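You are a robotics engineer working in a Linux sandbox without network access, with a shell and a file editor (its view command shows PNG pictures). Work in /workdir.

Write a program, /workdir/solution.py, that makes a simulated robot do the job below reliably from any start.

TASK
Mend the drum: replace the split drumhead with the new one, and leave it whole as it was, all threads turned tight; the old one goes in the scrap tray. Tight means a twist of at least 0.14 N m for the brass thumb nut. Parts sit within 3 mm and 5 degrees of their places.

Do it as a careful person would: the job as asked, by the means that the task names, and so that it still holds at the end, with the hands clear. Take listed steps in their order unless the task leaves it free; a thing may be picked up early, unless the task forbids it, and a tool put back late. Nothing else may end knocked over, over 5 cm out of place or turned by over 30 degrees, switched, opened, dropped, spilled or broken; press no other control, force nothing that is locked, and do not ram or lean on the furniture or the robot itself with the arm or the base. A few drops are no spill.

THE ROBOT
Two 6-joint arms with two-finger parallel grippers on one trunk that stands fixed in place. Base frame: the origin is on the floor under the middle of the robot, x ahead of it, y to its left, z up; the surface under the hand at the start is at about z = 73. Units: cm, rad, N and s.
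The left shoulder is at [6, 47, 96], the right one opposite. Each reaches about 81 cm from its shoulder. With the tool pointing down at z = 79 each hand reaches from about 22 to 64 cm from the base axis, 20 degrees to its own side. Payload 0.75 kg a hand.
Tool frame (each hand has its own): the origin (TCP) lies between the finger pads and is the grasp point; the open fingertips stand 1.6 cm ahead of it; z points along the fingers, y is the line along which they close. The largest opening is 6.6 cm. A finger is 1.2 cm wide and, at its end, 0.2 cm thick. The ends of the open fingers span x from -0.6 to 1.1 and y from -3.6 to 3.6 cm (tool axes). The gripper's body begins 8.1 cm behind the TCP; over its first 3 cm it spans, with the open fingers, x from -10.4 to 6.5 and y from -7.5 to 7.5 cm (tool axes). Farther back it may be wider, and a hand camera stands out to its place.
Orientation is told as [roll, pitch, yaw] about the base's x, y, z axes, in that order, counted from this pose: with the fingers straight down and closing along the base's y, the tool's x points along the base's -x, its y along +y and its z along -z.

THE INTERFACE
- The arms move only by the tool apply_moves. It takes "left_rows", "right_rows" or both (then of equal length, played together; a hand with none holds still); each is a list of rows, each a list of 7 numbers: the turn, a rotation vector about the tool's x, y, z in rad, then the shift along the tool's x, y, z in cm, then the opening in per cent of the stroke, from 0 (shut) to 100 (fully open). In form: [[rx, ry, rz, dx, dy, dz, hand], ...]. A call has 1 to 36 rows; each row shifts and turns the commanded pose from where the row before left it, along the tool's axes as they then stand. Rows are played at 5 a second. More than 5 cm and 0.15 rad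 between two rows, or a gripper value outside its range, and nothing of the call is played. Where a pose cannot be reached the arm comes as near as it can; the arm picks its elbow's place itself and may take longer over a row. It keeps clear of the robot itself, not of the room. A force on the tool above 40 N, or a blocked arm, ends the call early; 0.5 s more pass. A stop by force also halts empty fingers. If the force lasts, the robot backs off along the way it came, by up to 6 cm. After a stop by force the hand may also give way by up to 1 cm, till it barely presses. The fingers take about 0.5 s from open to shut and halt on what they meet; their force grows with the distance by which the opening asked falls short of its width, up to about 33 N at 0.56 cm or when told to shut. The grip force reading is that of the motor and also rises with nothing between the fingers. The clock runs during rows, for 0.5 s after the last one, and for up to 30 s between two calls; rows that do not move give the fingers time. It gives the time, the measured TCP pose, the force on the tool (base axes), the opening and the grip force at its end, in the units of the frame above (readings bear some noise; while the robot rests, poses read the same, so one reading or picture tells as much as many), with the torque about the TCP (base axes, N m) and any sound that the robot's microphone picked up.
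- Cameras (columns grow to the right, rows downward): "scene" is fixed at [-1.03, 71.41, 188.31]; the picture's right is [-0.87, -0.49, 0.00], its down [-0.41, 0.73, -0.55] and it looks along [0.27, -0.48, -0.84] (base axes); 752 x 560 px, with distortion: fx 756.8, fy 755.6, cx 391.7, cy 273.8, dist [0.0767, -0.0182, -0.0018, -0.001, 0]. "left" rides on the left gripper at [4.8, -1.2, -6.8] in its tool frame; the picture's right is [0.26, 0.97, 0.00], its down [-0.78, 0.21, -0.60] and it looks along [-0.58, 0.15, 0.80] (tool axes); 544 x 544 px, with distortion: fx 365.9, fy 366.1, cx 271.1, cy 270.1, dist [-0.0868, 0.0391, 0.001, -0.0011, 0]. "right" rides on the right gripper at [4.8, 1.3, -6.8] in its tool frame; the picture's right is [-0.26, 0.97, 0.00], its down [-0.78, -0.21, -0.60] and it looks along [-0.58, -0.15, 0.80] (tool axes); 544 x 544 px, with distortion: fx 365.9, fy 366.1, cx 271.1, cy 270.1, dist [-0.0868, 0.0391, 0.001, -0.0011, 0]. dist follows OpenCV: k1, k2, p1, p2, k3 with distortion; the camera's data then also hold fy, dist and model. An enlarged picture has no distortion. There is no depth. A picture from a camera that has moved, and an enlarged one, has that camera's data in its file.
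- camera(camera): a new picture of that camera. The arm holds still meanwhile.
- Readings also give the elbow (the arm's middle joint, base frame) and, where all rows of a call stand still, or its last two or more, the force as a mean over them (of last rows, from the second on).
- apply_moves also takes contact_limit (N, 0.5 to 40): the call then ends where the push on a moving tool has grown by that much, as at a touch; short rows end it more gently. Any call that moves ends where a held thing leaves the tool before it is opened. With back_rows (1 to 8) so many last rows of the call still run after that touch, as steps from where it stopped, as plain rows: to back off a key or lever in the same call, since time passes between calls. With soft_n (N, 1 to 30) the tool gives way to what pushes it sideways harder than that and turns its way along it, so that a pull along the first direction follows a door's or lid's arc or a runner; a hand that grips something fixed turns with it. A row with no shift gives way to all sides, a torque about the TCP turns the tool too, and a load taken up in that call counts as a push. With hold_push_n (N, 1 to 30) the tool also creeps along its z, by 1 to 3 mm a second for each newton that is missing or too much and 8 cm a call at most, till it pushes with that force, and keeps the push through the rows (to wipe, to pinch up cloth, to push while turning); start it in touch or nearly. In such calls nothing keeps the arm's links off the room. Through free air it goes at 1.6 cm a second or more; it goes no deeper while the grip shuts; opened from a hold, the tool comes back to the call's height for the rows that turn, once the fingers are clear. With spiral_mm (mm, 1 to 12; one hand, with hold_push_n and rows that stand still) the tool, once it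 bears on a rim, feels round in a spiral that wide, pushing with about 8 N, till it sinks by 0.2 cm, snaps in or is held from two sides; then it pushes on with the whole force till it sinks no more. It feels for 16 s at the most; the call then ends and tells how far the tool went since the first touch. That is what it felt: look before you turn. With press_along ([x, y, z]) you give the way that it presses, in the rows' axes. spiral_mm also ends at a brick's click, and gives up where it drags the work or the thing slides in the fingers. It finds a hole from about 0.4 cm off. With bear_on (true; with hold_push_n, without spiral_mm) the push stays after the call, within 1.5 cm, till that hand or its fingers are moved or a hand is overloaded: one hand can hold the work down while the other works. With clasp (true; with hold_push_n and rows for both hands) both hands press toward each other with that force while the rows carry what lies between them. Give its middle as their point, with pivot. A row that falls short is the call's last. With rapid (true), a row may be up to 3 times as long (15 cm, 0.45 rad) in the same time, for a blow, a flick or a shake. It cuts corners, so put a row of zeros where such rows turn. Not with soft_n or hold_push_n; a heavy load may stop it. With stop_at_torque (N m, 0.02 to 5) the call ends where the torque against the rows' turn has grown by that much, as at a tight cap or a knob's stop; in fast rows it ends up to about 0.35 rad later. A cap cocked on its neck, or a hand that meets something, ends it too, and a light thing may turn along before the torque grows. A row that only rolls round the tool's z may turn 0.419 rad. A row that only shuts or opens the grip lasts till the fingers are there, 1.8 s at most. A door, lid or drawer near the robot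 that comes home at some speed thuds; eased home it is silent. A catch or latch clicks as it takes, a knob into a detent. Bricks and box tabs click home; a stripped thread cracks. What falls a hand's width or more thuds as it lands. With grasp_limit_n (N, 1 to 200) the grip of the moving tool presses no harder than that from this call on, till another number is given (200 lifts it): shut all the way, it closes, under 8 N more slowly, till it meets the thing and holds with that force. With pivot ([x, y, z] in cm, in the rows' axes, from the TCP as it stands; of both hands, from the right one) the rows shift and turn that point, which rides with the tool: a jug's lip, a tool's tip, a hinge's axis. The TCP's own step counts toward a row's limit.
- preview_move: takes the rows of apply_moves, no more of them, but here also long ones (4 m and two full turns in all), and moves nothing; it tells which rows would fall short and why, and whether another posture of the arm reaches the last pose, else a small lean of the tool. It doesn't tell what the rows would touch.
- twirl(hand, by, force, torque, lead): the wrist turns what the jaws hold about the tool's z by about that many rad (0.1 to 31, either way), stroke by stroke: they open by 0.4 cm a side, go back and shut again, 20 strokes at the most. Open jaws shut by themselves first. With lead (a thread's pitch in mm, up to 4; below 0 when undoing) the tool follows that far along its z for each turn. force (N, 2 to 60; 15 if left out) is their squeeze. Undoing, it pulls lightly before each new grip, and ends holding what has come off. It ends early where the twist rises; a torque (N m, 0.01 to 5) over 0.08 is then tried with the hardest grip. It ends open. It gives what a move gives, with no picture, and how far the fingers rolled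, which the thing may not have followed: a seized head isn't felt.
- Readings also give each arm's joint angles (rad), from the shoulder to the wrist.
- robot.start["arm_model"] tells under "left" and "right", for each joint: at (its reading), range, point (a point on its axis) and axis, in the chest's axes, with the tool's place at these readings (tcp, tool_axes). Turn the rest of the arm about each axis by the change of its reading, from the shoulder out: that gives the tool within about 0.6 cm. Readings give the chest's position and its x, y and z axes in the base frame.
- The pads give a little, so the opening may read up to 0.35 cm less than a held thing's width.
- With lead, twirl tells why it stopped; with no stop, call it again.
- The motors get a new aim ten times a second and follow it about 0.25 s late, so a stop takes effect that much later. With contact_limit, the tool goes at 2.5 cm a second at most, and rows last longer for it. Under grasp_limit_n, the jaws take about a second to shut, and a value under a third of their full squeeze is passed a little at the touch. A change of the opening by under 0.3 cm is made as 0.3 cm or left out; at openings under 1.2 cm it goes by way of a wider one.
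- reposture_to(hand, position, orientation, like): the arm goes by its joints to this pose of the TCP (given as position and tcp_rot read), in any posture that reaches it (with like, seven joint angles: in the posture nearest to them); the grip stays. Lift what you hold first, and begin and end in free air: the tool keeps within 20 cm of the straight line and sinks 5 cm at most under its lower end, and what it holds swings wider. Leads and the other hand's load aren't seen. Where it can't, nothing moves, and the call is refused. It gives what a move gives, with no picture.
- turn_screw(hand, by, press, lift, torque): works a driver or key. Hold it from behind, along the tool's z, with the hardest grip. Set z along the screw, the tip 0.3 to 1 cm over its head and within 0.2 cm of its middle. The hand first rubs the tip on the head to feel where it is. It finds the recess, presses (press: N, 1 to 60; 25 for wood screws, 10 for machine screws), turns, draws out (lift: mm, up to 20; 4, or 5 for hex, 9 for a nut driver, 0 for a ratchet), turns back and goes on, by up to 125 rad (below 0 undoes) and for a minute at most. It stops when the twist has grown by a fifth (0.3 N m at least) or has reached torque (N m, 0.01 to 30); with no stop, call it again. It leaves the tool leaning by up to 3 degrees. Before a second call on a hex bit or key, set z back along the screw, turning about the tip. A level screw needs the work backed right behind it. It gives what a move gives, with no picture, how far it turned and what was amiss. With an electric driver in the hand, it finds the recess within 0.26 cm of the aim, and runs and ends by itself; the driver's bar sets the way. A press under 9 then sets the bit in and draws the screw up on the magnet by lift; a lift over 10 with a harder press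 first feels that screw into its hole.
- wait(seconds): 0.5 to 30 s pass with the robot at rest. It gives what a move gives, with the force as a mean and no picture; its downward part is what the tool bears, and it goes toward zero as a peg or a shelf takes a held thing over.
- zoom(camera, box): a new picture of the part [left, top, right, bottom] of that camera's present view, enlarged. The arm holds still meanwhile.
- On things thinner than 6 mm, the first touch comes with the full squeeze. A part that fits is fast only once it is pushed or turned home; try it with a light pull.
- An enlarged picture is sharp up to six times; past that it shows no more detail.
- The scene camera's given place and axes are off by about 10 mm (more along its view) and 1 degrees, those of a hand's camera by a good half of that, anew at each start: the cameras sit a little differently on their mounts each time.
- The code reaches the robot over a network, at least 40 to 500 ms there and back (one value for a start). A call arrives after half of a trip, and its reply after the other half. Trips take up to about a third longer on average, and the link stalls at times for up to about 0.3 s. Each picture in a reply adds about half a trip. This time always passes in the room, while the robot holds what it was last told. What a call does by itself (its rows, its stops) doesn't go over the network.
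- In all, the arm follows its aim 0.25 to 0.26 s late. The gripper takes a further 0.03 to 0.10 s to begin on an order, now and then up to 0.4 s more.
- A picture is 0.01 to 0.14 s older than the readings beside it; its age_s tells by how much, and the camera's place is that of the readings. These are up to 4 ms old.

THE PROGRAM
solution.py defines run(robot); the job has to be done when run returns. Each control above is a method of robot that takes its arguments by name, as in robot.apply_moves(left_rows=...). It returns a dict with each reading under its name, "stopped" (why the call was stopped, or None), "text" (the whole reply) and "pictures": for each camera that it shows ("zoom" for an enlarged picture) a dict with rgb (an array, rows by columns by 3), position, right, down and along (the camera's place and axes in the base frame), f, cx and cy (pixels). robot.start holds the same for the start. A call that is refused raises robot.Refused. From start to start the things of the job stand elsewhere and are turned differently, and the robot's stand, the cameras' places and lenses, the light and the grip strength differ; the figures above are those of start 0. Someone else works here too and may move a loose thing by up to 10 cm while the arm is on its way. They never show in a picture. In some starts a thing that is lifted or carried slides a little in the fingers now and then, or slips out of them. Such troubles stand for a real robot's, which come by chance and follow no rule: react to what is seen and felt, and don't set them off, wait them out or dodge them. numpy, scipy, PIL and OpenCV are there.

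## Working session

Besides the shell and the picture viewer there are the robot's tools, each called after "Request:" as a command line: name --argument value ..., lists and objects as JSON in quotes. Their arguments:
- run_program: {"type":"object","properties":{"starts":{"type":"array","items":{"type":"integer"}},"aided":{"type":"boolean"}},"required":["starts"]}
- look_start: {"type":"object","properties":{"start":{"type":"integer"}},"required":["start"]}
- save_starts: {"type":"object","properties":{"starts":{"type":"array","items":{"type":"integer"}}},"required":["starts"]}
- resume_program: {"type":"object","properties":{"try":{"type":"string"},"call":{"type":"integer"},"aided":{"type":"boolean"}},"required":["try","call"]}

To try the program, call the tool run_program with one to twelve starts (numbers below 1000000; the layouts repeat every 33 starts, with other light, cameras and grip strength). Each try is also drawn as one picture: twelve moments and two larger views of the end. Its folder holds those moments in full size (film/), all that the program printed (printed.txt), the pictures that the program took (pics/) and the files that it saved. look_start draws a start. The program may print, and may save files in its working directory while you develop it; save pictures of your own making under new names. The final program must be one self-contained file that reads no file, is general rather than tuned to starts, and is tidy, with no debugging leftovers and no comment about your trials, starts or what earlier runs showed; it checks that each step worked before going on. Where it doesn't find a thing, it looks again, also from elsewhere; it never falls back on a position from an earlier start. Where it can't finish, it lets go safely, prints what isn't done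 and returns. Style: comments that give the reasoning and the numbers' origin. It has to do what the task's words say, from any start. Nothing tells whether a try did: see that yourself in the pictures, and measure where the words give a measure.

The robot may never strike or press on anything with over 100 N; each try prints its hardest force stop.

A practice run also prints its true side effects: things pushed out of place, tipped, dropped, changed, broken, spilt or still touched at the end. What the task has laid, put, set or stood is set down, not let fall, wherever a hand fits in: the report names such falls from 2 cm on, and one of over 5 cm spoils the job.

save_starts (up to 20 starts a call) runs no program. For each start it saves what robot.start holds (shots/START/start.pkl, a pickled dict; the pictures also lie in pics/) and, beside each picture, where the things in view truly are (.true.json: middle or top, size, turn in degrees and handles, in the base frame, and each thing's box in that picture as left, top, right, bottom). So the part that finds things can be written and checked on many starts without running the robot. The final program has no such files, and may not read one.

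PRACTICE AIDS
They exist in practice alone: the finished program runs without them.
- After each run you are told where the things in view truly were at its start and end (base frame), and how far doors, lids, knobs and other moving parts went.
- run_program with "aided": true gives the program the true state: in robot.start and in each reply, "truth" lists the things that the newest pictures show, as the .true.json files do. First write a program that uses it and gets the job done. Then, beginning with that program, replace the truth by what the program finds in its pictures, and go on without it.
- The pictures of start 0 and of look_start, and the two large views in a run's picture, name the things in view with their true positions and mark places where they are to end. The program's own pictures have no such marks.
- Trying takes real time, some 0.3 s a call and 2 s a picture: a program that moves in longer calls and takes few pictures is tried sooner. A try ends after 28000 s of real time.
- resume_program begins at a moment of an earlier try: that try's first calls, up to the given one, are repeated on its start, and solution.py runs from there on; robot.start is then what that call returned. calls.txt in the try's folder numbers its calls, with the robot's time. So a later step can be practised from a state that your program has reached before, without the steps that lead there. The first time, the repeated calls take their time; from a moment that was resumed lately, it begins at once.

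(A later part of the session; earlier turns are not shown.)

```bash
cd /workdir && cat parts/00_base.py parts/40_workshop.py
```

```text
import math

import cv2
import numpy as np
from scipy.optimize import least_squares
from scipy.spatial.transform import Rotation

UP = np.array([0.0, 0.0, 1.0])
TOOL_DOWN = np.diag([-1.0, 1.0, -1.0])  # tool axes at roll = pitch = yaw = 0
STROKE = 6.6                            # largest opening, cm


def rot(v):
    """Rotation matrix of a rotation vector."""
    return cv2.Rodrigues(np.asarray(v, float))[0]


def rotvec(R):
    return Rotation.from_matrix(R).as_rotvec()


def pose(p=(0, 0, 0), R=None):
    T = np.eye(4)
    T[:3, 3] = p
    if R is not None:
        T[:3, :3] = R
    return T


def inv(T):
    return pose(-T[:3, :3].T @ T[:3, 3], T[:3, :3].T)


def apply(T, P):
    return np.asarray(P, float) @ T[:3, :3].T + T[:3, 3]


def twist(x):
    """Small pose change from six numbers: shift, then rotation vector."""
    return pose(x[:3], rot(x[3:6]))


def untwist(T):
    return np.r_[T[:3, 3], rotvec(T[:3, :3])]


def shifted(T, d):
    return pose(T[:3, 3] + d, T[:3, :3])


def blend(A, B, t):
    """The pose a fraction t of the straight way from A to B."""
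    turn = rotvec(A[:3, :3].T @ B[:3, :3])
    return pose(A[:3, 3] + t * (B[:3, 3] - A[:3, 3]), A[:3, :3] @ rot(t * turn))


def flat(x, y, z, yaw=0.0):
    return pose([x, y, z], rot(UP * yaw))


def levelled(T, z):
    return flat(T[0, 3], T[1, 3], z, bearing(T[:3, 0]))


def lean_of(T):
    """The angle between a pose's z axis and the vertical."""
    return math.acos(min(1.0, abs(T[2, 2])))


def downward(p, yaw):
    """Tool pose with the fingers straight down; the camera then looks toward yaw."""
    return pose(p, rot(UP * yaw) @ TOOL_DOWN)


def heading(a):
    return np.array([math.cos(a), math.sin(a), 0.0])


def bearing(v):
    return math.atan2(v[1], v[0])


def wrap(a, period=2 * math.pi):
    return (a + period / 2) % period - period / 2


def norm(v):
    return float(np.linalg.norm(v))


def unit(v):
    return v / (np.linalg.norm(v, axis=-1, keepdims=True) + 1e-12)


class Chain:
    """Kinematics of one arm from the robot's own arm model."""

    JOINTS = [0, 1, 3, 4, 5, 6]  # the model's third joint is a dummy

    def __init__(self, model, chest):
        j = self.JOINTS
        self.rest = np.array(model["at"])[j]
        self.points = np.array(model["point"])[j] + chest
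        self.axes = unit(np.array(model["axis"])[j])
        self.limits = np.array(model["range"])[j]
        self.tool = pose(np.array(model["tcp"]) + chest,
                         Rotation.from_matrix(np.array(model["tool_axes"]).T).as_matrix())
        self.shoulder = self.points[1]

    def forward(self, q):
        """Tool pose and Jacobian (base axes) at joint angles q."""
        R, t = np.eye(3), np.zeros(3)
        axes, points = np.empty((6, 3)), np.empty((6, 3))
        for i in range(6):
            axes[i], points[i] = R @ self.axes[i], R @ self.points[i] + t
            R = R @ rot(self.axes[i] * (q[i] - self.rest[i]))
            t = points[i] - R @ self.points[i]
        T = pose(t, R) @ self.tool
        return T, np.vstack([np.cross(axes, T[:3, 3] - points).T, axes.T])

    def inverse(self, T, q):
        """Joint angles near q for the tool pose T, or None."""
        q = np.array(q, float)
        for _ in range(40):
            now, J = self.forward(q)
            e = np.r_[T[:3, 3] - now[:3, 3], 20 * rotvec(T[:3, :3] @ now[:3, :3].T)]
            if norm(e) < 2e-3:
                return q
            J[3:] *= 20
            d = np.linalg.solve(J.T @ J + 1e-2 * np.eye(6), J.T @ e)
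            q += d * min(1.0, 0.4 / np.abs(d).max())
        return None


# ---------------------------------------------------------------- seeing and getting about

REACH = 56.0   # level distance from a shoulder at which the fingers can still work straight down
SEEN = 0.72    # share of its edges that a thing in view shows; other things give 0.5 at most
APART = 17.0   # between the two hands' axes; at 11 the robot's own guard steps in
MOVED = 13.0   # how far from its last place a loose thing is looked for


class Workshop:
    """Both arms, what is known of the table, and how far the drum is taken apart."""

    # Bearing toward the robot's middle, distance from the shoulder and lean of each survey view.
    SURVEY = [(1.1, 28, 0.05), (0.8, 40, 0.25), (0.0, 36, 0.25), (0.15, 22, -0.1)]
    # Distance, lean, yaw and roll of the calibration views: they turn each wrist joint both ways.
    CALIBRATION = [(32, 0.1, 0, 0), (27, 0, -0.8, 0), (27, 0, 0.8, 0),
                   (24, 0.5, 0, 0), (26, 0.1, 0, 0.3), (26, 0.1, 0, -0.3)]
    # Distance and lean of the views from which one hand watches the other at work, the best first.
    LOOKOUTS = [(27, 0.1), (27, 0.25), (31, 0.25), (31, 0.4), (36, 0.4), (36, 0.55), (42, 0.55), (48, 0.6)]

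    def __init__(self, robot):
        self.arms = [Arm(robot, side, robot.start) for side in ("left", "right")]
        self.nuts = {k: 0.0 for k in range(6)}  # those on their studs, and how high above the ear
        self.hoop_on = self.head_on = True
        self.bench = None
        self.amiss = []  # what has gone wrong without stopping the job

    @property
    def drum_shape(self):
        return drum_shape(self.nuts, self.hoop_on, self.head_on)

    def other(self, arm):
        return self.arms[1 - self.arms.index(arm)]

    @staticmethod
    def home(arm):
        return arm.posture(downward([24, arm.sign * 42, 108], 0))

    def survey(self):
        """Calibrate both arms on the drum, then map the table with the same pictures."""
        for arm in self.arms:
            arm.swing(self.home(arm))
        for height in (112, 118):
            shots = []
            for arm in self.arms:
                for inward, distance, lean in self.SURVEY:
                    yaw = -arm.sign * inward
                    place = arm.chain.shoulder * [1, 1, 0] + heading(yaw) * distance + UP * height
                    arm.swing(arm.posture(pose(place, rot(UP * yaw) @ rot([0, -lean, 0]) @ TOOL_DOWN)))
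                    shots.append((arm, arm.picture()))
            drum = self.best_of(shots, self.drum_shape, TABLE, tilt=0.06, rise=2)
            drum = None if drum is None else self.calibrate(drum, shots)
            if drum is None:
                continue
            self.drum = Thing(drum, EAR_END, EAR_TOP + NUT_H + 0.7)
            head = self.best_of(shots, HEAD, TABLE - 0.5, others=[self.drum])  # its rest is lower than the shell
            tray = self.best_of(shots, TRAY, TABLE, others=[self.drum])
            if head is not None and tray is not None:
                self.new_head, self.tray = Thing(head, RING_R, SKIN - 0.5), Thing(tray, TRAY_HALF, TRAY_TOP, True)
                self.drum_home = Thing(drum, EAR_END, 0.0)
                self.bench = Bench(bare_table([s for _, s in shots]), [self.drum, self.new_head, self.tray])
                LOG('bench', drum[:2, 3], head[:2, 3], tray[:2, 3], self.bench.near, self.bench.right, self.bench.left)  #dbg
                return
        raise Trouble("the drum, the new head and the tray were not all found")

    def best_of(self, shots, shape, z, **options):
        """The level pose from the nearest of the shots that show the shape well, or None."""
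        found = []
        for arm, shot in shots:
            self.place_shot(arm, shot)
            fit = find(shot, shape, flat(45, 0, z), 100, **options)
            if fit.share > 0.8:
                found.append((norm(fit.T[:3, 3] - shot.T[:3, 3]) - 100 * fit.share, len(found), fit.T))
        return levelled(min(found)[2], z) if found else None

    @staticmethod
    def place_shot(arm, shot):
        """Give a shot taken with open fingers the pose that the newest calibration tells."""
        T = arm.chain.forward(shot.q + arm.offset)[0]
        shot.T, shot.hidden[:] = T @ arm.mount, 0
        for hull in finger_hulls(STROKE):
            shot.hide(apply(T, hull))

    def calibrate(self, drum, shots):
        """Returns the drum's pose, or None. The views are taken anew if they disagree, as they do
        where the drum is moved meanwhile."""
        for _ in range(3):
            calibration = Calibration(self.arms, drum)
            for arm in self.arms:
                for i, (distance, lean, yaw, roll) in enumerate(self.CALIBRATION):
                    postures = (arm.posture(arm.viewing(drum[:3, 3] + UP * 6, distance, lean + more, yaw, roll))
                                for more in (0, 0.15, 0.3, 0.45, 0.6))
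                    q = next((q for q in postures if q is not None), None)
                    if q is None:
                        continue
                    arm.swing(q)
                    shot = arm.picture()
                    if i < 3 and calibration.add_fingers(arm, shot):
                        calibration.solve()
                    self.place_shot(arm, shot)
                    shots.append((arm, shot))
                    fit = find(shot, self.drum_shape, drum, MOVED, tilt=0.06, rise=2)
                    if fit.share > SEEN:
                        fit = fit_edges([shot], self.drum_shape, fit.T, [2, 2, 2, 0.06, 0.06, 0.1], (6, 4))
                        calibration.add_drum(arm, shot, fit)
                        drum = calibration.solve()
                    LOG('cal', arm.side, i, round(fit.share, 2), fit.count, untwist(inv(drum) @ fit.T))  #dbg
                arm.swing(self.home(arm))
            LOG('cal', calibration.x, (calibration.residuals(calibration.x) ** 2).sum())  #dbg
            if calibration.sound():
                return drum
        return None

    def clearance(self, arm, T, besides=()):
        fingers = [[0, side * (arm.opening * STROKE / 200 + 0.3), TIP] for side in (1, -1)]
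        return self.bench.clearance(apply(T, np.vstack([GRIPPER, fingers, arm.load])), besides)

    def go(self, arm, q, width=None, pace=1.0, company=False):
        """Swing to q through free air, by a higher way where the direct one passes too close.
        The other arm makes way first, unless its company is wanted."""
        other = self.other(arm)
        if not company and np.abs(other.q - self.home(other)).max() > 0.2:
            self.go(other, self.home(other), company=True)
        A, B = (arm.chain.forward(x + arm.offset)[0] for x in (arm.q, q))
        margin = min(2.0, self.clearance(arm, A) - 0.2, self.clearance(arm, B) - 0.2)
        for rise, inward in ((0, 0), (3, 0), (6, 0), (3, 8), (6, 8), (10, 0), (10, 12), (16, 12)):
            stops = [self.raised(arm, arm.q, rise), self.raised(arm, q, rise), q] if rise else [q]
            if inward:
                stops.insert(1, self.raised(arm, (arm.q + q) / 2, rise, inward))
            way = [a + (b - a) * t for a, b in zip([arm.q] + stops, stops) for t in np.linspace(0.05, 1, 20)]
            if all(self.clearance(arm, arm.chain.forward(x + arm.offset)[0]) > margin for x in way):
                break
        else:
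            stops = [self.raised(arm, arm.q, 10), self.home(arm), self.raised(arm, q, 10), q]
        LOG('go', arm.side, B[:3, 3], 'rise', rise, len(stops), round(margin, 1))  #dbg
        return arm.swing(*stops, width=width, pace=pace)

    @staticmethod
    def raised(arm, q, rise, inward=0.0):
        """The posture that much higher and nearer; drawn in more where it would be out of reach."""
        T = arm.chain.forward(q + arm.offset)[0]
        for more in (0.0, 0.3, 0.6, 1.0):
            higher = arm.solve(shifted(T, rise * UP - (inward + more * rise) * heading(arm.toward(T[:3, 3]))), q)
            if higher is not None:
                return higher
        return q

    def view(self, arm, target, distance, yaw=0.0, **options):
        """Take the hand to where it sees the target; returns the picture, or None."""
        for lean in (0, 0.15, -0.15, 0.3, -0.3, 0.45, 0.6, 0.75):
            T = arm.viewing(target, distance, lean, yaw)
            q = arm.posture(T) if self.clearance(arm, T) > 3 else None
            if q is not None:
                self.go(arm, q, None if len(arm.load) else STROKE, **options)
                return arm.look()
        return None

    def locate(self, thing, shape, name, arm=None, **looseness):
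        """Bring a thing's pose up to date, from farther and farther off until it is seen. Returns
        the pose as fitted, with its tilt and height, and the picture."""
        arm = arm or min(self.arms, key=lambda a: a.distance(thing.at))
        others = [t for t in self.bench.things if t.half > REST_R and t.gap(thing.at) > 0]
        for looker, distance, yaw in ((arm, 27, 0), (arm, 38, 0.5), (self.other(arm), 38, 0), (arm, 42, -0.5)):
            within = MOVED if distance < 30 else 2 * MOVED
            shot = self.view(looker, thing.at + UP * shape.height, distance, yaw)
            if shot is None:
                continue
            fit = match([shot], shape, thing.T, **looseness)
            if fit.share < SEEN + 0.13:
                fit = max(fit, find(shot, shape, thing.T, within, others, **looseness), key=lambda f: f.share)
            keep(shot, name, (shape, fit.T)); LOG('locate', name, round(fit.share, 2), fit.count, untwist(inv(thing.T) @ fit.T))  #dbg
            if fit.share > SEEN:
                thing.T = levelled(fit.T, thing.at[2])
                return fit.T, shot
        raise Trouble(f"the {name} is not to be seen")

    def close_look(self, shot, thing, shape, pivot=ORIGIN, swing=0.0, step=0.1, tilt=0.005, rise=0.12, enough=0.62):
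        """Fit a thing in a picture from close by, where reflections take more of its edges; returns
        its pose as this camera tells it, or None."""
        fit = match_turned(shot, shape, thing.T, pivot, swing, tilt=tilt, rise=rise, step=step)
        keep(shot, 'close', (shape, fit.T)); LOG('close', round(fit.share, 2), fit.count, untwist(inv(thing.T) @ fit.T))  #dbg
        if fit.share < enough or fit.count < 30:
            return None
        thing.T = levelled(fit.T, thing.at[2])
        return fit.T

    def lookout(self, arm, poses):
        """The other arm's posture for seeing the drum, well apart from this hand at these poses, or None."""
        eye, target = self.other(arm), self.drum.at + UP * 6
        shaft = np.outer(np.linspace(-24, TIP, 9), UP)
        busy = np.vstack([apply(T, shaft) for T in poses])
        for distance, lean in self.LOOKOUTS:
            T = eye.viewing(target, distance, lean)
            apart = np.linalg.norm(apply(T, shaft)[:, None] - busy, axis=-1).min()
            q = eye.posture(T) if apart > APART and self.clearance(eye, T) > 3 else None
            if q is not None:
                return q
        return None

    def watch(self, arm, poses):
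        """Take the other hand to its lookout. Whatever it measures near the drum shares its errors
        with its own fit of the drum."""
        q = self.lookout(arm, poses)
        if q is None:
            raise Trouble("the drum cannot be watched by the free hand")
        self.go(self.other(arm), q, STROKE, company=True)

    def watched(self, arm):
        """The other hand's picture, with this hand marked as covering the view."""
        shot = self.other(arm).look()
        arm.picture()  # its pose at about the same moment
        for hull in (*finger_hulls(arm.width), GRIPPER):
            shot.hide(apply(arm.T, hull), 8)
        return shot

    def free_spots(self, arm, near, room, edge, handle=0.0, from_drum=0.0):
        """Places on the table with so much room, the nearest to `near` first. The arm reaches a
        point that lies `handle` short of each."""
        bench, distance = self.bench, arm.distance(GRID) - handle
        drum = np.minimum(self.drum.gap(GRID), self.drum_home.gap(GRID))
        free = ((bench.room(GRID) > room) & (drum > max(room, from_drum)) & (bench.from_edge(GRID) > edge)
                & (bench.from_clutter(GRID) > max(room + 2, 11)) & (distance > 26) & (distance < REACH - 3))
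        spots = GRID[::2, ::2][free[::2, ::2]]
        order = np.argsort(np.linalg.norm(spots - near[:2], axis=1))
        return np.c_[spots[order], np.full(len(order), TABLE)]
```

```bash
cd /workdir && cat parts/75_heads.py
```

```text
# ---------------------------------------------------------------- the drumheads
# A head is too wide for the jaws, so it is taken from the side, between its ring's foot and its
# skin. Poses here are told in a level frame under the head, with x along the hand's way in.

DIP = 0.61      # the hand's slope on its way in: its rail then clears nuts and tray by a centimetre
ALIGNED = 0.09  # once squeezed, the head turns until the hand slopes this much against it
SAGGED = -0.1   # and this much where its far side hangs free
TILT = 0.21     # a head slopes this much as it leaves the shell or meets it
GAP = (-0.2, -0.1, 0, 0.1, 0.2)  # the fingers pass between two studs at these angles from midway
EDGE_OPEN = 3.9
EDGE_FORCE = 13
OLD_DEPTH, NEW_DEPTH = 0.7, 1.2  # of the lower pad under the ring; 0.7 stops 2 mm short of the shell
HEAD_CORNERS = np.array([heading(a) * RING_R + UP * RING_FOOT for a in np.arange(12) * math.pi / 6])


def sideways(r, z, dip, side, width):
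    """The tool pose with the lower fingertip r short of the middle, at height z."""
    along, x = rot([0, dip, 0])[:, 0], np.array([0.0, side, 0.0])
    middle = np.array([-r, 0, z]) + rot([0, dip, 0])[:, 2] * width / 2
    return pose(middle - TIP * along - PAD_MIDDLE * x, np.c_[x, np.cross(along, x), along])


def edge_grip(dip, side, depth):
    """The tool pose with the lower pad under the ring by `depth` and the upper tip on the skin."""
    width = (SKIN - RING_FOOT + depth * math.sin(dip)) / math.cos(dip)
    return sideways(RING_R - depth * math.cos(dip), RING_FOOT - depth * math.sin(dip), dip, side, width)


def tilted(angle, r, z):
    """A head raised at its near side, about a level line r beyond its middle and at height z."""
    return pose([r, 0, z], rot([0, angle, 0])) @ pose([-r, 0, -z])


def holds_head(arm):
    return 0.3 < arm.width < 3.0 and arm.opening == 0


def lifting_way(side, depth, support):
    """Over the start, the start, the grip, then up: the head pivots on its support's far rim
    while the hand levels out, and is pushed on a little so that its far ring does not hook the rim."""
    G = edge_grip(DIP, side, depth)
    start = shifted(G, [-2.8 - depth, 0, 0])
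    rising = [pose([on, 0, 0]) @ tilted(TILT * t, support, SHELL_TOP) @ edge_grip(DIP + t * t * (ALIGNED - DIP), side, depth)
              for t, on in ((0.35, 0.0), (0.7, 0.25), (1.0, 0.7))]
    return [shifted(start, UP * 6), start, G, *rising, shifted(rising[-1], [0.6, 0, 1.5]), shifted(rising[-1], [0.6, 0, 5])]


def turning_way(side, by):
    """In to the grip as for lifting, round the drum's axis, and out again."""
    way_in = lifting_way(side, OLD_DEPTH, SHELL_R)[:3]
    return [flat(0, 0, 0, -by / 2) @ T for T in way_in] + [flat(0, 0, 0, by / 2) @ T for T in way_in[::-1]]


def tray_way(side):
    """Over the tray, down till the far edge is on its floor, then the open hand lowers the near
    edge, steep enough for the tray's rim, and draws out."""
    floor = pose([1.0, 0, TRAY_FLOOR - RING_FOOT])
    G = floor @ tilted(0.45, RING_R, RING_FOOT) @ edge_grip(ALIGNED, side, OLD_DEPTH)
    low = [sideways(r, z, dip, side, 3.0) for r, z, dip in ((5.9, 4.2, 0.7), (6.6, 1.9, 0.82), (8.2, 3.0, 0.82))]
    return [shifted(G, UP * 6), shifted(G, UP * 0.8), G, *low, shifted(low[-1], UP * 7)]


def seating_way(side):
    """Over the shell, the far ring down beyond its rim and drawn back against it; then the open
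    hand draws its lower fingertip out over the near rim, and the ring slides down off it."""
    G = tilted(TILT, SHELL_R, SHELL_TOP) @ edge_grip(ALIGNED, side, NEW_DEPTH)
    low = [sideways(r, z, dip, side, 4.6) for r, z, dip in ((7.4, 6.15, 0.36), (8.6, 6.0, 0.5), (11.5, 6.0, 0.55))]
    return [shifted(G, [1.3, 0, 6.5]), shifted(G, [1.3, 0, 4.0]), shifted(G, [1.1, 0, 0]),
            shifted(G, [-0.1, 0, 0]), *low, shifted(low[-1], UP * 7)]


class Heads(Hoops):

    def way_in(self, arm, base, way, between_studs, least=0.3):
        """The frame, turned about `base`, in which this arm can go the way with the most room;
        returns that room (at most 2.5 cm, less a cost for awkward postures) and the frame."""
        if between_studs:
            yaws = np.add.outer((np.arange(6) + 0.5) * math.pi / 3, between_studs).ravel()
        else:
            yaws = np.arange(0, 2 * math.pi, 0.13)
        options = []
        for yaw in yaws:
            frame = base @ flat(0, 0, 0, yaw)
            across = abs(wrap(bearing(frame[:3, 0]) - arm.toward(base[:3, 3])))
            poses = [frame @ T for T in way]
            room = min(2.5, *(self.bench.clearance(apply(T, GRIPPER)) for T in poses))
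            wrist = arm.distance(apply(poses[2], -UP * 20))
            if room > least and wrist < REACH + 3:
                options.append((room - 0.8 * abs(across - 0.9) - 0.02 * wrist, yaw, frame, poses))
        for score, _, frame, poses in sorted(options, reverse=True):
            if arm.through(poses) is not None:
                return score, frame
        return -np.inf, None

    def plan_carry(self, source, least=0.3):
        """How to carry the old head from the drum to the tray, or the new one from its rest to the
        drum: the arm, the side its camera is on, and the frames at both ends; or None."""
        goal, laying, depth, support = ((self.tray, tray_way, OLD_DEPTH, SHELL_R) if source is self.drum else
                                        (self.drum, seating_way, NEW_DEPTH, REST_R))
        options = [(-np.inf, 0, None)]
        for arm in self.arms:
            for side in (1, -1):
                a, A = self.way_in(arm, source.T, lifting_way(side, depth, support), GAP * (source is self.drum), least)
                if A is not None:
                    b, B = self.way_in(arm, goal.T, laying(side), GAP * (goal is self.drum), least)
                    options.append((a + b, -len(options), (arm, side, A, B)))
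        return max(options)[2]

    def make_room(self):
        """While the hoop still gives a handle on the drum: turn it, and shift it if need be, so
        that a hand has a way in between two studs for each head."""
        def roomy(T, least):
            self.drum.T = T
            return all(self.plan_carry(source, least) for source in (self.new_head, self.drum))

        self.drum.top = HOOP_TOP
        for _ in range(3):
            self.locate(self.drum, self.drum_shape, "drum")
            now, places = self.drum.T, self.drum_places()
            if roomy(now, 0.6):
                return
            shifts = [p - now[:2, 3] for p in places if not (p % 3).any()]
            moves = sorted([(0, 0, turn) for turn in (-0.5, -0.25, 0.25, 0.5)]
                           + [(*d, turn) for d in shifts for turn in (-0.35, 0, 0.35)],
                           key=lambda m: norm(m[:2]) + 8 * abs(m[2]))
            goals = (shifted(now @ flat(0, 0, 0, turn), [x, y, 0]) for x, y, turn in moves[:90] if norm((x, y, 8 * turn)) > 1.9)
            goal = next((T for T in goals if roomy(T, 0.9)), None)
            self.drum.T = now
            LOG('make room', None if goal is None else untwist(inv(now) @ goal))  #dbg
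            if goal is None:
                return
            self.shift_drum(goal)

    def grip_edge(self, arm, thing, shape, frame, way, force):
        """Close on a head's edge. Returns the frame as seen from close by, or None where the head
        was not there."""
        yaw = bearing(frame[:3, 0])
        self.go(arm, arm.through([frame @ T for T in way]), EDGE_OPEN)
        arm.move(frame @ way[1], step=1.5)
        T = self.close_look(arm.look(), thing, shape, step=0.15, tilt=0.015, rise=0.5)
        if T is None:
            arm.move(frame @ way[0])
            return None
        # Tilt errors of this view grow with distance, so go by where it shows the near edge.
        edge = apply(T, (rot(-UP * bearing(T[:3, 0])) @ heading(yaw)) * -RING_R + UP * RING_FOOT)
        frame = flat(*(edge + heading(yaw) * RING_R - UP * RING_FOOT), yaw)
        arm.settle(frame @ way[1], (0.5, 0.25, 0.5), tries=2)
        arm.move(frame @ way[2], step=0.6)
        arm.settle(frame @ way[2], (0.3, 0.2, 0.12), point=UP * TIP)
        arm.hand(0, force)
        LOG('edge', arm.width, untwist(inv(frame @ way[2]) @ arm.T), brief(arm.robot, 'head', 'shell'))  #dbg
        return frame

    def lift_head(self, arm, thing, shape, frame, way):
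        """Take a head by its edge and lift it; False where it was not there or is not held."""
        frame = self.grip_edge(arm, thing, shape, frame, way, EDGE_FORCE)
        if frame is None:
            return False
        way = [frame @ T for T in way]
        if holds_head(arm):
            stopped = arm.move(*way[3:7], step=0.5, turn=0.05)
            LOG('raised', arm.width, untwist(inv(way[6]) @ arm.T), brief(arm.robot, 'head', 'shell'))  #dbg
            stopped = stopped or arm.move(way[7], step=0.8)
            LOG('lifted', arm.width, brief(arm.robot, 'head', 'shell', 'rest'))  #dbg
            if holds_head(arm) and not stopped:
                return True
        if holds_head(arm):
            arm.move(*way[5:1:-1], step=0.5, turn=0.05)
        if arm.width > 0.3:
            arm.hand(EDGE_OPEN)
        arm.move(shifted(arm.T, -3.5 * frame[:3, 0]), step=0.6)
        arm.rise(5)
        return False

    def take_old_head(self):
        """Returns the arm that holds it and its way into the tray."""
        for _ in range(4):
            self.locate(self.tray, TRAY, "tray")
            self.locate(self.drum, self.drum_shape, "drum")
            arm, side, A, B = self.plan_carry(self.drum) or [None] * 4
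            if arm is None:
                raise Trouble("there is no room for a hand to take the old head to the tray")
            LOG('old head', arm.side, side, bearing(A[:3, 0]), bearing(B[:3, 0]))  #dbg
            if self.lift_head(arm, self.drum, self.drum_shape, A, lifting_way(side, OLD_DEPTH, SHELL_R)):
                self.head_on, arm.load = False, apply(inv(edge_grip(SAGGED, side, OLD_DEPTH)), HEAD_CORNERS)
                return arm, side, B
            self.centre_head()
        raise Trouble("the old head could not be lifted")

    def scrap_old_head(self):
        arm, side, frame = self.take_old_head()
        way = [frame @ T for T in tray_way(side)]
        self.go(arm, arm.through(way), pace=0.6)
        shot = arm.look(); fit = match([shot], TRAY, self.tray.T); keep(shot, 'trayc', (TRAY, fit.T)); LOG('tray from hand', round(fit.share, 2), fit.count, untwist(inv(self.tray.T) @ fit.T))  #dbg
        if holds_head(arm):
            arm.move(way[1], step=1.0)
            arm.move(way[2], step=0.3)
            LOG('in tray', arm.width, brief(arm.robot, 'split'))  #dbg
            arm.hand(3.0)
            for T in way[3:6]:
                arm.move(T, step=0.5, turn=0.05)
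            arm.move(way[6], step=1.5)
        arm.load = NOTHING
        head = Thing(levelled(self.tray.T, TABLE + TRAY_FLOOR - RING_FOOT), RING_R, 0.0)
        T = self.locate(head, HEAD, "old head", step=0.3, tilt=0.1, rise=0.5)[0]
        LOG('old head lies', lean_of(T), self.tray.gap(apply(T, UP * SKIN)), brief(arm.robot, 'split', 'tray'))  #dbg
        if lean_of(T) > 0.1 or self.tray.gap(apply(T, UP * SKIN)) > -RING_R + 1:
            self.amiss.append("the old head does not lie flat in the tray")

    def take_new_head(self):
        """Returns the arm that holds it, the side its camera is on, and its frame at the drum."""
        for _ in range(4):
            self.locate(self.new_head, HEAD, "new head")
            self.locate(self.drum, self.drum_shape, "drum")
            arm, side, A, B = self.plan_carry(self.new_head) or [None] * 4
            if arm is None:
                raise Trouble("there is no room for a hand to take the new head to the drum")
            LOG('new head', arm.side, side, bearing(A[:3, 0]), bearing(B[:3, 0]))  #dbg
            if self.lift_head(arm, self.new_head, HEAD, A, lifting_way(side, NEW_DEPTH, REST_R)):
                self.new_head.half = REST_R  # what stays behind
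                arm.load = apply(inv(edge_grip(SAGGED, side, NEW_DEPTH)), HEAD_CORNERS)
                return arm, side, B
        raise Trouble("the new head could not be lifted")

    def seat_new_head(self):
        arm, side, frame = self.take_new_head()
        grip, way = edge_grip(ALIGNED, side, NEW_DEPTH), seating_way(side)
        for _ in range(3):
            self.watch(arm, [frame @ T for T in way])
            drum = self.drum_in(self.other(arm).look())
            if drum is not None:
                break
            self.locate(self.drum, self.drum_shape, "drum", self.other(arm))
            frame = self.way_in(arm, self.drum.T, way, GAP)[1]
            if frame is None:
                raise Trouble("there is no room for the hand beside the drum")
        else:
            raise Trouble("the drum is not to be seen")
        frame = flat(*drum[:3, 3], bearing(frame[:3, 0]))
        self.go(arm, arm.through([frame @ T for T in way]), pace=0.6, company=True)
        if holds_head(arm):
            arm.move(frame @ way[1], step=0.8)
            off = self.head_offset(arm, grip, frame)
            way = [frame @ shifted(T, -off if i < 4 else off * [0, -1, 0]) for i, T in enumerate(way)]
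            arm.settle(way[1], (0.2, 0.3, 0.3), 0.01, tries=3, point=apply(inv(grip), UP * SKIN))
            arm.move(way[2], step=0.3)
            arm.move(way[3], step=0.3)
            arm.hand(3.0)
            for T in way[4:7]:
                arm.move(T, step=0.3, turn=0.04, width=4.6)
            arm.move(way[7], step=1.5)
        arm.load = NOTHING
        checkpoint(self, 'head laid')  #dbg
        self.centre_head()

    def head_offset(self, arm, grip, frame):
        """How far the free hand sees the held head from where it should be, in the frame's axes. The
        far side sags until the shell bears it, so this goes by the near edge, and sideways by the middle."""
        shot = self.watched(arm)
        fit = match([shot], HEAD, arm.T @ inv(grip), step=0.25, tilt=0.1, rise=1.0)
        keep(shot, 'whead', (HEAD, fit.T)); LOG('head seen', fit.share, fit.count, untwist(grip @ inv(arm.T) @ fit.T), brief(arm.robot, 'new', 'shell'))  #dbg
        points = [[-RING_R, 0, RING_FOOT], UP * SKIN]
        near, middle = apply(inv(frame) @ fit.T, points) - apply(inv(frame) @ arm.T @ inv(grip), points)
        return np.array([near[0], middle[1], near[2]]) * (fit.share > 0.6)

    def centre_head(self):
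        """A head that lies off the middle rides on the shell's rim and hangs low on the side where
        it juts out. Pushed in from there, it drops over the rim."""
        for _ in range(6):
            head = Thing(self.drum.T, RING_R, SKIN)
            T, shot = self.locate(head, HEAD, "drumhead", step=0.25, tilt=0.15, rise=1.0)
            middle = apply(T, UP * SKIN)
            LOG('centre', lean_of(T), middle, brief(self.arms[0].robot, 'new', 'shell'))  #dbg
            if lean_of(T) < 0.035 and middle[2] < TABLE + SKIN + 0.35:
                self.head_on = True
                return
            low = unit(T[:3, 2] * [1, 1, 0])
            guess = flat(*(middle - 0.7 * low)[:2], TABLE, bearing(self.drum.T[:3, 0]))
            shell = match_turned(shot, SHELL, guess, ORIGIN, 0.17, cover=(HEAD, T))
            keep(shot, 'shell', (SHELL, shell.T)); LOG('shell', shell.share, shell.count, shell.T[:3, 3], low)  #dbg
            self.drum.T = levelled(shell.T, TABLE) if shell.share > 0.6 else guess
            self.push_head(T, low, np.clip((middle - self.drum.at) @ low, 0.3, 3.0) + 0.4)
        raise Trouble("a drumhead does not sit on the shell")

    def turn_head(self, by):
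        """Turn the seated head a little on the shell."""
        self.locate(self.drum, self.drum_shape, "drum")
        options = [(*self.way_in(arm, self.drum.T, turning_way(side, by), (-0.1, 0, 0.1)), arm, side)
                   for arm in self.arms for side in (1, -1)]
        _, frame, arm, side = max(options, key=lambda option: option[0])
        way = turning_way(side, by)
        if frame is not None:
            frame = self.grip_edge(arm, self.drum, self.drum_shape, frame, way, 5)
        if frame is not None:
            arm.move(frame @ way[3], step=0.3)
            LOG('turned', arm.width, brief(arm.robot, 'new', 'shell'))  #dbg
            arm.hand(EDGE_OPEN)
            arm.move(frame @ way[4], step=0.6)
            arm.move(frame @ way[5], step=1.5)

    def fit_hoop(self):
        """The hoop is a close fit on the head and may catch on its edge. A push toward the high
        side frees it. Where it doesn't, the two are out of round against each other, which a
        small turn of the head puts right."""
        for _ in range(6):
            self.put_hoop_on()
            for pushes_left in (2, 1, 0):
                height, way = self.hoop_seat()
                if height < 0.15:
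                    return
                if pushes_left:
                    self.nudge_hoop(way)
            checkpoint(self, 'hoop caught')  #dbg
            self.park_hoop()
            self.turn_head(0.19)
        raise Trouble("the hoop does not go down on the head")

    def push_head(self, T, low, by):
        """Push the head at T in from the side `low` with the shut fingers, clear of the studs."""
        from_stud = wrap(bearing(low) - bearing(self.drum.T[:3, 0]), math.pi / 3)
        out = heading(bearing(low) - from_stud + math.copysign(max(abs(from_stud), 0.26), from_stud))
        tip = apply(T, UP * RING_FOOT + RING_R * unit(out @ T[:3, :3] * [1, 1, 0])) + 0.4 * out - 0.1 * UP
        for lean in (0.0, 0.15, 0.3, 0.45, 0.6):
            for arm in sorted(self.arms, key=lambda a: a.distance(tip)):
                R = rot(np.cross(heading(arm.toward(tip)), UP) * lean) @ downward(tip, bearing(-out))[:3, :3]
                G = pose(tip - R[:, 2] * TIP, R)
                way = [shifted(G, d) for d in (low * 0.9 + UP * 5, low * 0.9, -low * by, low * 0.9 + UP * 5)]
                q = arm.through(way)
                if q is not None:
                    self.go(arm, q, 0.0)
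                    arm.move(way[1], step=1.0)
                    arm.settle(way[1], (0.3, 0.3, 0.2), tries=2)
                    arm.move(way[2], step=0.25, touching=True)
                    LOG('push', arm.side, lean, by, untwist(inv(way[2]) @ arm.T), brief(arm.robot, 'new', 'shell'))  #dbg
                    arm.move(shifted(arm.T, low + 2 * UP), step=0.5)
                    arm.move(way[3], step=1.5)
                    return
        raise Trouble("a drumhead lies askew, out of reach")
```

```bash
cd /workdir && cat parts/50_shift.py parts/70_hoop.py parts/90_run.py
```

```text
# ---------------------------------------------------------------- holding the hoop's wall

HARD = 200.0    # this grasp limit lifts the limit: about 33 N
RUN_FORCE = 18  # this grip slips on a nut's knurl before the drum starts to turn on the table
ROLL = 2.9      # the wrist rolls 3.05 rad either way
WALL_OPEN = 3.0


def holds_wall(arm):
    return 0.1 < arm.width < 0.8


class Dragging(Workshop):
    """The arms stand far apart, so part of the stud circle is beyond both. The drum is then
    drawn nearer and turned by the hoop's wall, and put back afterwards."""

    def wall_grips(self):
        """Each arm with each tool pose (hoop's frame) that has the wall between the pads, with the
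        fingertips a quarter centimetre over the skin. Midway between two ears the wall has a slight
        kink that lets it swivel in the grip, so it is taken an eighth of the way to either side."""
        for arm in self.arms:
            for a in np.add.outer(np.arange(6), (0.375, 0.625)).ravel() * math.pi / 3:
                for side in (1, -1):
                    p = heading(a) * (HOOP_IN + HOOP_OUT) / 2 + UP * (SKIN + 0.25 + TIP)
                    yield arm, downward(p, a + side * math.pi / 2) @ pose([-PAD_MIDDLE, 0, 0])

    @staticmethod
    def followed(arm, poses):
        """For how many of these upright tool poses in a row the arm's reach and wrist roll suffice."""
        rolled = np.unwrap([wrap(arm.toward(T[:3, 3]) - bearing(-T[:3, 0])) for T in poses])
        good = (np.abs(rolled) < ROLL - 0.1) & (arm.distance(np.array(poses)[:, :3, 3]) < REACH + 1.5)
        return int(np.r_[good, False].argmin())

    def grip_wall(self, arm, thing, shape, grip, **looseness):
        """Close on the wall of the hoop, on the drum or off it; False where it was not there."""
        q = arm.posture(shifted(thing.T @ grip, UP * 4))
        if q is None:
            return False
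        self.go(arm, q, WALL_OPEN)
        T = self.close_look(arm.look(), thing, shape, **looseness)
        if T is None:
            return False
        G = downward(apply(T, grip[:3, 3]), bearing(-(T @ grip)[:3, 0]))
        arm.move(shifted(G, UP * 1.8), G, step=1.0)
        arm.settle(G, (0.3, 0.2, 0.12))
        arm.hand(0, HARD)
        LOG('wall', arm.side, arm.width, untwist(inv(G) @ arm.T))  #dbg
        if holds_wall(arm):
            return True
        self.let_go(arm, WALL_OPEN)
        return False

    @staticmethod
    def let_go(arm, width):
        arm.hand(width)
        arm.load = NOTHING
        arm.rise(4, 1.5)

    def shift_drum(self, goal):
        for attempt in range(8):
            self.locate(self.drum, self.drum_shape, "drum")
            off = untwist(inv(self.drum.T) @ goal)
            LOG('shift', off, brief(self.arms[0].robot, 'shell'))  #dbg
            if norm(off[:3]) + 8 * abs(off[5]) < 1.5 + 0.5 * attempt:  # small moves get lost in the joints
                return
            way = [blend(self.drum.T, goal, t) for t in np.linspace(0, 1, 21)]

            def worth(option):
                poses = [T @ option[1] for T in way]
                n = self.followed(option[0], poses)
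                return n, -option[0].distance(poses[0][:3, 3]) - option[0].distance(poses[max(n - 1, 0)][:3, 3])

            arm, grip = max(self.wall_grips(), key=worth)
            n = worth((arm, grip))[0]
            if n < 2:
                break
            if self.grip_wall(arm, self.drum, self.drum_shape, grip):
                grip = inv(self.drum.T) @ arm.T
                steps = int((n - 1) / 20 * (norm(off[:3]) + 8 * abs(off[5]))) + 1  # about 1 cm each
                arm.move(*[blend(self.drum.T, way[n - 1], (i + 1) / steps) @ grip for i in range(steps)], step=1.5)
                arm.settle(way[n - 1] @ grip, (0.3, 0.3, 0.5), 0.03, tries=2)
                self.drum.T = levelled(arm.T @ inv(grip), TABLE)
                self.let_go(arm, WALL_OPEN)
        raise Trouble("the drum could not be brought where it was needed")

    def in_reach(self, hands):
        """The studs, each with an arm, that can be worked on now; `hands` lists the arms for each."""
        options = [(arm.distance(apply(self.drum.T, stud(k))), k, arm) for k in hands for arm in hands[k]]
        return [(k, arm) for distance, k, arm in sorted(options, key=lambda o: o[:2]) if distance < REACH]

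    def drum_places(self):
        """The places nearby that the drum can be drawn to in a straight line: with room for the ears,
        the shell well on the table, and the fingers clear of the robot's stand."""
        bench, start = self.bench, self.drum.at[:2]
        places = GRID[np.linalg.norm(GRID - start, axis=-1) < 14]
        ways = start + np.linspace(0, 1, 9)[:, None, None] * (places - start)
        needs = ((bench.room(ways, [self.drum]), EAR_END + 1.5), (bench.from_edge(ways), SHELL_R + 3),
                 (ways[..., 0] - PLATFORM_EDGE, STUD_CIRCLE + 5.5))
        return places[np.all([room.min(0) > min(need, room[0, 0] - 0.5) for room, need in needs], 0)]

    def bring_in_reach(self, hands):
        """Move the drum to where most of these studs are in reach, by the shortest way there and home."""
        self.locate(self.drum, self.drum_shape, "drum")
        places, start, home = self.drum_places(), self.drum.at, self.drum_home
        detour = np.linalg.norm(places - start[:2], axis=1) + np.linalg.norm(places - home.at[:2], axis=1)
        now, best = bearing(self.drum.T[:3, 0]), (-np.inf,)
        for turn in np.arange(-3.0, 3.01, 0.05):
            count = sum(np.any([arm.distance(places + (rot(UP * (now + turn)) @ stud(k))[:2]) < REACH - 1.3
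                                for arm in hands[k]], 0) for k in hands)
            score = 100 * count - detour - 8 * (abs(turn) + abs(wrap(now + turn - bearing(home.T[:3, 0]))))
            score[np.linalg.norm(places - start[:2], axis=1) + 8 * abs(turn) < 2] = -np.inf  # too small to be made
            best = max(best, (score.max(), *places[score.argmax()], now + turn))
        LOG('bring', best, start, now)  #dbg
        self.shift_drum(flat(best[1], best[2], TABLE, best[3]))


# ---------------------------------------------------------------- the hoop

HOOP_CORNERS = np.array([heading(a) * EAR_END + UP * RING_TOP for a in np.arange(12) * math.pi / 6])
STUD_RISE = STUD_TOP - RING_TOP  # how high the hoop stands where its ears rest on the studs


class Hoops(Nuts):

    def __init__(self, robot):
        super().__init__(robot)
        self.hoop = None  # where it lies while it is neither seated on the drum nor in a hand

    def hoop_grips(self, T):
        """The arms and wall grips that reach a hoop at T, the handiest first: near the arm's own
        shoulder, and so that the hand stands off to its own side and leaves the view to the other."""
        def cost(option):
            arm, G = option[0], T @ option[1]
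            return (arm.distance(G[:3, 3]) - 0.6 * arm.sign * (G[1, 3] - T[1, 3])
                    + abs(wrap(arm.toward(G[:3, 3]) - bearing(-G[:3, 0]))))
        return sorted((o for o in self.wall_grips() if self.followed(o[0], [T @ o[1]])), key=cost)

    def hoop_place(self, arm, grip):
        """A free place on the table where this grip can lay the hoop, or None."""
        G = self.drum.T @ grip
        for spot in self.free_spots(arm, heading(arm.sign * 0.9) * 75, EAR_END + 2, HOOP_OUT + 3, HOOP_IN)[::5]:
            turn = arm.toward(spot) - arm.toward(self.drum.at)
            T = flat(spot[0], spot[1], TABLE - RING_TOP, bearing(self.drum.T[:3, 0]) + turn)
            if self.followed(arm, [T @ grip]) and self.bench.clearance(apply(T @ grip, GRIPPER)) > 2:
                return T
        return None

    def leave_hoop(self, arm, T):
        """Let go of the hoop, or note that it has slipped out, at about the pose T."""
        z = TABLE + STUD_RISE / 2 if self.drum.gap(T[:3, 3]) < 0 else TABLE - RING_TOP
        self.hoop = Thing(levelled(T, z), EAR_END, z + HOOP_TOP - TABLE)
        self.bench.things.append(self.hoop)
        self.let_go(arm, WALL_OPEN)

    def take_hoop(self):
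        """Lift the hoop, off the drum or the table, by a grip that reaches both. Returns the arm and
        its tool's pose in the hoop's frame."""
        for _ in range(5):
            if self.hoop_on:
                self.locate(self.drum, self.drum_shape, "drum")
                thing, shape, looseness = self.drum, self.drum_shape, {}
            else:  # one that has slipped may lie askew on the studs
                thing, shape, looseness = self.hoop, HOOP, dict(tilt=0.04, rise=0.5)
                T = self.locate(thing, shape, "hoop", tilt=0.06, rise=1.0)[0]
                thing.T = levelled(T, T[2, 3])
            on_drum = self.drum.gap(thing.at) < 0
            arm, grip = next(((arm, grip) for arm, grip in self.hoop_grips(self.drum.T)
                              if self.followed(arm, [thing.T @ grip])
                              and (not on_drum or self.hoop_place(arm, grip) is not None)), (None, None))
            if arm is None:
                raise Trouble("there is no way for a hand to carry the hoop")
            if not self.grip_wall(arm, thing, shape, grip, **looseness):
                continue
            if not self.hoop_on:
                self.bench.things.remove(thing)
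            grip, self.hoop_on, self.drum.top = inv(thing.T) @ arm.T, False, STUD_TOP
            stopped = arm.rise(2.5, 0.4) or arm.rise(3)
            LOG('lifted', arm.width, brief(arm.robot, 'hoop', 'shell'))  #dbg
            if holds_wall(arm) and not stopped:
                arm.load = apply(inv(grip), HOOP_CORNERS)
                return arm, grip
            if holds_wall(arm):
                arm.move(thing.T @ grip, step=0.4)
            self.leave_hoop(arm, thing.T)
        raise Trouble("the hoop could not be lifted")

    def lay_hoop(self, arm, grip):
        """Lay the held hoop on the table; False where it slipped out over the drum."""
        place = self.hoop_place(arm, grip)
        if place is None:
            raise Trouble("there is no room on the table for the hoop")
        G = place @ downward(grip[:3, 3], bearing(-grip[:3, 0]))
        self.go(arm, arm.posture(shifted(G, UP * 5)), pace=0.7)
        if holds_wall(arm):
            arm.move(shifted(G, UP * 0.8), step=1.2)
            arm.move(shifted(G, -UP * 0.2), step=0.25)
        LOG('laid', arm.width, (arm.T @ inv(grip))[:3, 3], brief(arm.robot, 'hoop', 'shell'))  #dbg
        self.leave_hoop(arm, arm.T @ inv(grip))
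        return self.drum.gap(self.hoop.at) > EAR_END

    def park_hoop(self):
        if not any(self.lay_hoop(*self.take_hoop()) for _ in range(3)):
            raise Trouble("the hoop could not be laid aside")

    def see_hoop(self, arm, grip, drum):
        """The free hand's view of the held hoop over the drum: the tool's pose in the hoop's frame
        and the drum's pose, each None where it is not to be seen."""
        shot = self.watched(arm)
        hoop = match_turned(shot, HOOP, arm.T @ inv(grip), grip[:3, 3], 0.25, tilt=0.03, rise=0.4)
        fit = fit_edges([shot], self.drum_shape, drum, [1, 1, 0.02, 0.002, 0.002, 0.1], (6, 4), cover=(HOOP, hoop.T))
        keep(shot, 'hoop', (HOOP, hoop.T)); LOG('see hoop', round(hoop.share, 2), round(fit.share, 2), untwist(inv(fit.T) @ hoop.T), untwist(inv(drum) @ fit.T), brief(arm.robot, 'hoop', 'shell'))  #dbg
        return (inv(hoop.T) @ arm.T if hoop.share > SEEN else None,
                levelled(fit.T, drum[2, 3]) if fit.share > 0.6 else None)

    def lower_hoop(self, arm, grip, drum):
        """Lower the ears onto the studs; False where they stay on top. The holes clear the studs
        by under 2 mm, and the arm errs most along its reach, so the hoop is swept to and fro that
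        way while it sinks. It is not pressed: it could wedge on the head."""
        G = drum @ grip
        reach, middle = heading(arm.toward(G[:3, 3])), apply(inv(grip), UP * RING_TOP)
        arm.move(shifted(G, UP * (STUD_RISE + 0.4)), step=0.3)
        arm.settle(shifted(G, UP * (STUD_RISE + 0.3)), (0.12, 0.12, 0.25), 0.005, tries=4, point=middle)
        sweep = [reach * a + UP * z for a, z in ((-0.3, 1.35), (0.3, 1.1), (-0.3, 0.9), (0.3, 0.75), (0, 0.7))]
        circle = [heading(a) * 0.3 + UP * 0.7 for a in np.arange(1, 9) * math.pi / 4] + [UP * 0.7]
        for way in (sweep, circle):
            arm.move(*[shifted(G, d) for d in way], step=0.15, touching=True)
            LOG('lowered', untwist(inv(drum) @ arm.T @ inv(grip)), arm.force, brief(arm.robot, 'hoop', 'shell', 'new'))  #dbg
            if arm.T[2, 3] - G[2, 3] < STUD_RISE - 0.25:
                return True
        return False

    def set_hoop(self, arm, grip):
        """Let the held hoop down over the studs. Where that fails it is laid aside again, for a
        fresh look at the drum and a fresh grip."""
        self.watch(arm, [shifted(self.drum.T @ grip, UP * z) for z in (0, 7)])
        drum = self.drum_in(self.watched(arm))
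        if drum is not None:
            self.go(arm, arm.posture(shifted(drum @ grip, UP * 6)), pace=0.7, company=True)
        for _ in range(4):
            if drum is None or not holds_wall(arm):
                break
            arm.move(shifted(drum @ grip, UP * (STUD_RISE + 1.2)), step=0.6)
            seen, drum = self.see_hoop(arm, grip, drum)
            if seen is None or drum is None:
                break
            grip = seen
            if self.lower_hoop(arm, grip, drum) and holds_wall(arm):
                self.let_go(arm, WALL_OPEN)
                self.hoop_on, self.drum.T, self.drum.top = True, levelled(drum, TABLE), EAR_TOP + NUT_H + THREAD
                return True
            arm.rise(1.5, 0.4)
        if holds_wall(arm):
            arm.rise(3)
            self.lay_hoop(arm, grip)
        else:
            self.leave_hoop(arm, arm.T @ inv(grip))
        return False

    def put_hoop_on(self):
        for _ in range(4):
            if self.drum.gap(self.hoop.at) > 0:
                self.locate(self.drum, self.drum_shape, "drum")
            if self.set_hoop(*self.take_hoop()):
                return
        raise Trouble("the hoop does not go over the studs")

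    def hoop_seat(self):
        """How far the hoop's highest side stands over its seat, and the way toward that side."""
        T, shot = self.locate(self.drum, self.drum_shape, "drum", tilt=0.03)
        T = fit_edges([shot], HOOP, T, [1, 1, 1, 0.05, 0.05, 0.1], (8, 4, 3)).T
        LOG('seat', round(T[2, 3] - TABLE, 2), round(lean_of(T), 3), brief(self.arms[0].robot, 'hoop', 'new', 'shell'))  #dbg
        return T[2, 3] - TABLE + HOOP_IN * lean_of(T), -unit(T[:3, 2] * [1, 1, 0])

    def nudge_hoop(self, way):
        """Push the hoop that way with one open finger, till the drum slides along a little."""
        for arm, grip in self.hoop_grips(self.drum.T):
            G = shifted(self.drum.T @ grip, UP * 0.3)
            across, q = G[:3, 1] @ way, arm.posture(shifted(G, UP * 4))
            if abs(across) > 0.9 and q is not None:
                self.go(arm, q, WALL_OPEN)
                arm.move(G, step=1.0)
                arm.move(shifted(G, np.sign(across) * G[:3, 1] * 1.8), G, step=0.3)
                arm.move(shifted(G, UP * 4), step=1.5)
                return

    def drum_in(self, shot):
        """The drum's pose as this picture tells it, or None where it has been moved."""
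        fit = match([shot], self.drum_shape, self.drum.T)
        LOG('drum in', round(fit.share, 2), untwist(inv(self.drum.T) @ fit.T))  #dbg
        return levelled(fit.T, fit.T[2, 3]) if fit.share > SEEN - 0.1 else None


# ---------------------------------------------------------------- the job

class Job(Tightening):

    def put_drum_back(self):
        self.shift_drum(self.drum_home.T)

    def withdraw(self):
        for arm in self.arms:
            self.go(arm, self.home(arm), STROKE)

    def lay_load(self, arm):
        """Lower whatever the hand carries onto the nearest free spot, and let go of it."""
        load = apply(arm.T, arm.load)
        middle = load.mean(0)
        size = np.linalg.norm((load - middle)[:, :2], axis=1).max()
        for spot in self.free_spots(arm, middle, size + 3, size + 2, size)[::5]:
            G = shifted(arm.T, spot - [*middle[:2], load[:, 2].min()])
            G = shifted(G, UP * max(0.0, TABLE + 1 - apply(G, GRIPPER)[:, 2].min()))
            if self.way_down(arm, G) is not None:
                self.go(arm, self.way_down(arm, G), pace=0.6)
                arm.move(G, step=0.4)
                break
        self.let_go(arm, EDGE_OPEN)

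    def stand_down(self):
        """After a step has failed: empty both hands and take them clear, as far as that goes."""
        for arm in self.arms:
            try:
                if len(arm.load):
                    self.lay_load(arm)
                elif arm.T[2, 3] < TABLE + 12:
                    self.let_go(arm, EDGE_OPEN)
            except (Trouble, arm.robot.Refused) as trouble:
                print(f"The {arm.side} hand could not be taken clear: {trouble}.")
                return
        if self.bench is not None:
            self.withdraw()


def run(robot):
    robot = Rec(robot)  #dbg
    job = Job(robot)
    steps = [("look over the table", job.survey),
             ("take the nuts off", job.take_nuts_off),
             ("make room for the hands", job.make_room),
             ("lift the hoop off", job.park_hoop),
             ("lay the split head in the scrap tray", job.scrap_old_head),
             ("seat the new head", job.seat_new_head),
             ("put the hoop back", job.fit_hoop),
             ("put the nuts back", job.put_nuts_on),
             ("tighten the nuts", job.tighten_nuts),
             ("put the drum back in its place", job.put_drum_back),
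             ("clear the hands", job.withdraw)]
    for i, (name, step) in enumerate(steps):
        LOG('########', name, robot.t)  #dbg
        try:
            step()
        except (Trouble, robot.Refused) as trouble:
            print(f"Stopped: {trouble}. Not done: {'; '.join(name for name, _ in steps[i:])}.")
            job.stand_down()
            return
        checkpoint(job, 'STEP ' + name)  #dbg
    print("; ".join(["The drum is mended"] + job.amiss) + ".")
```

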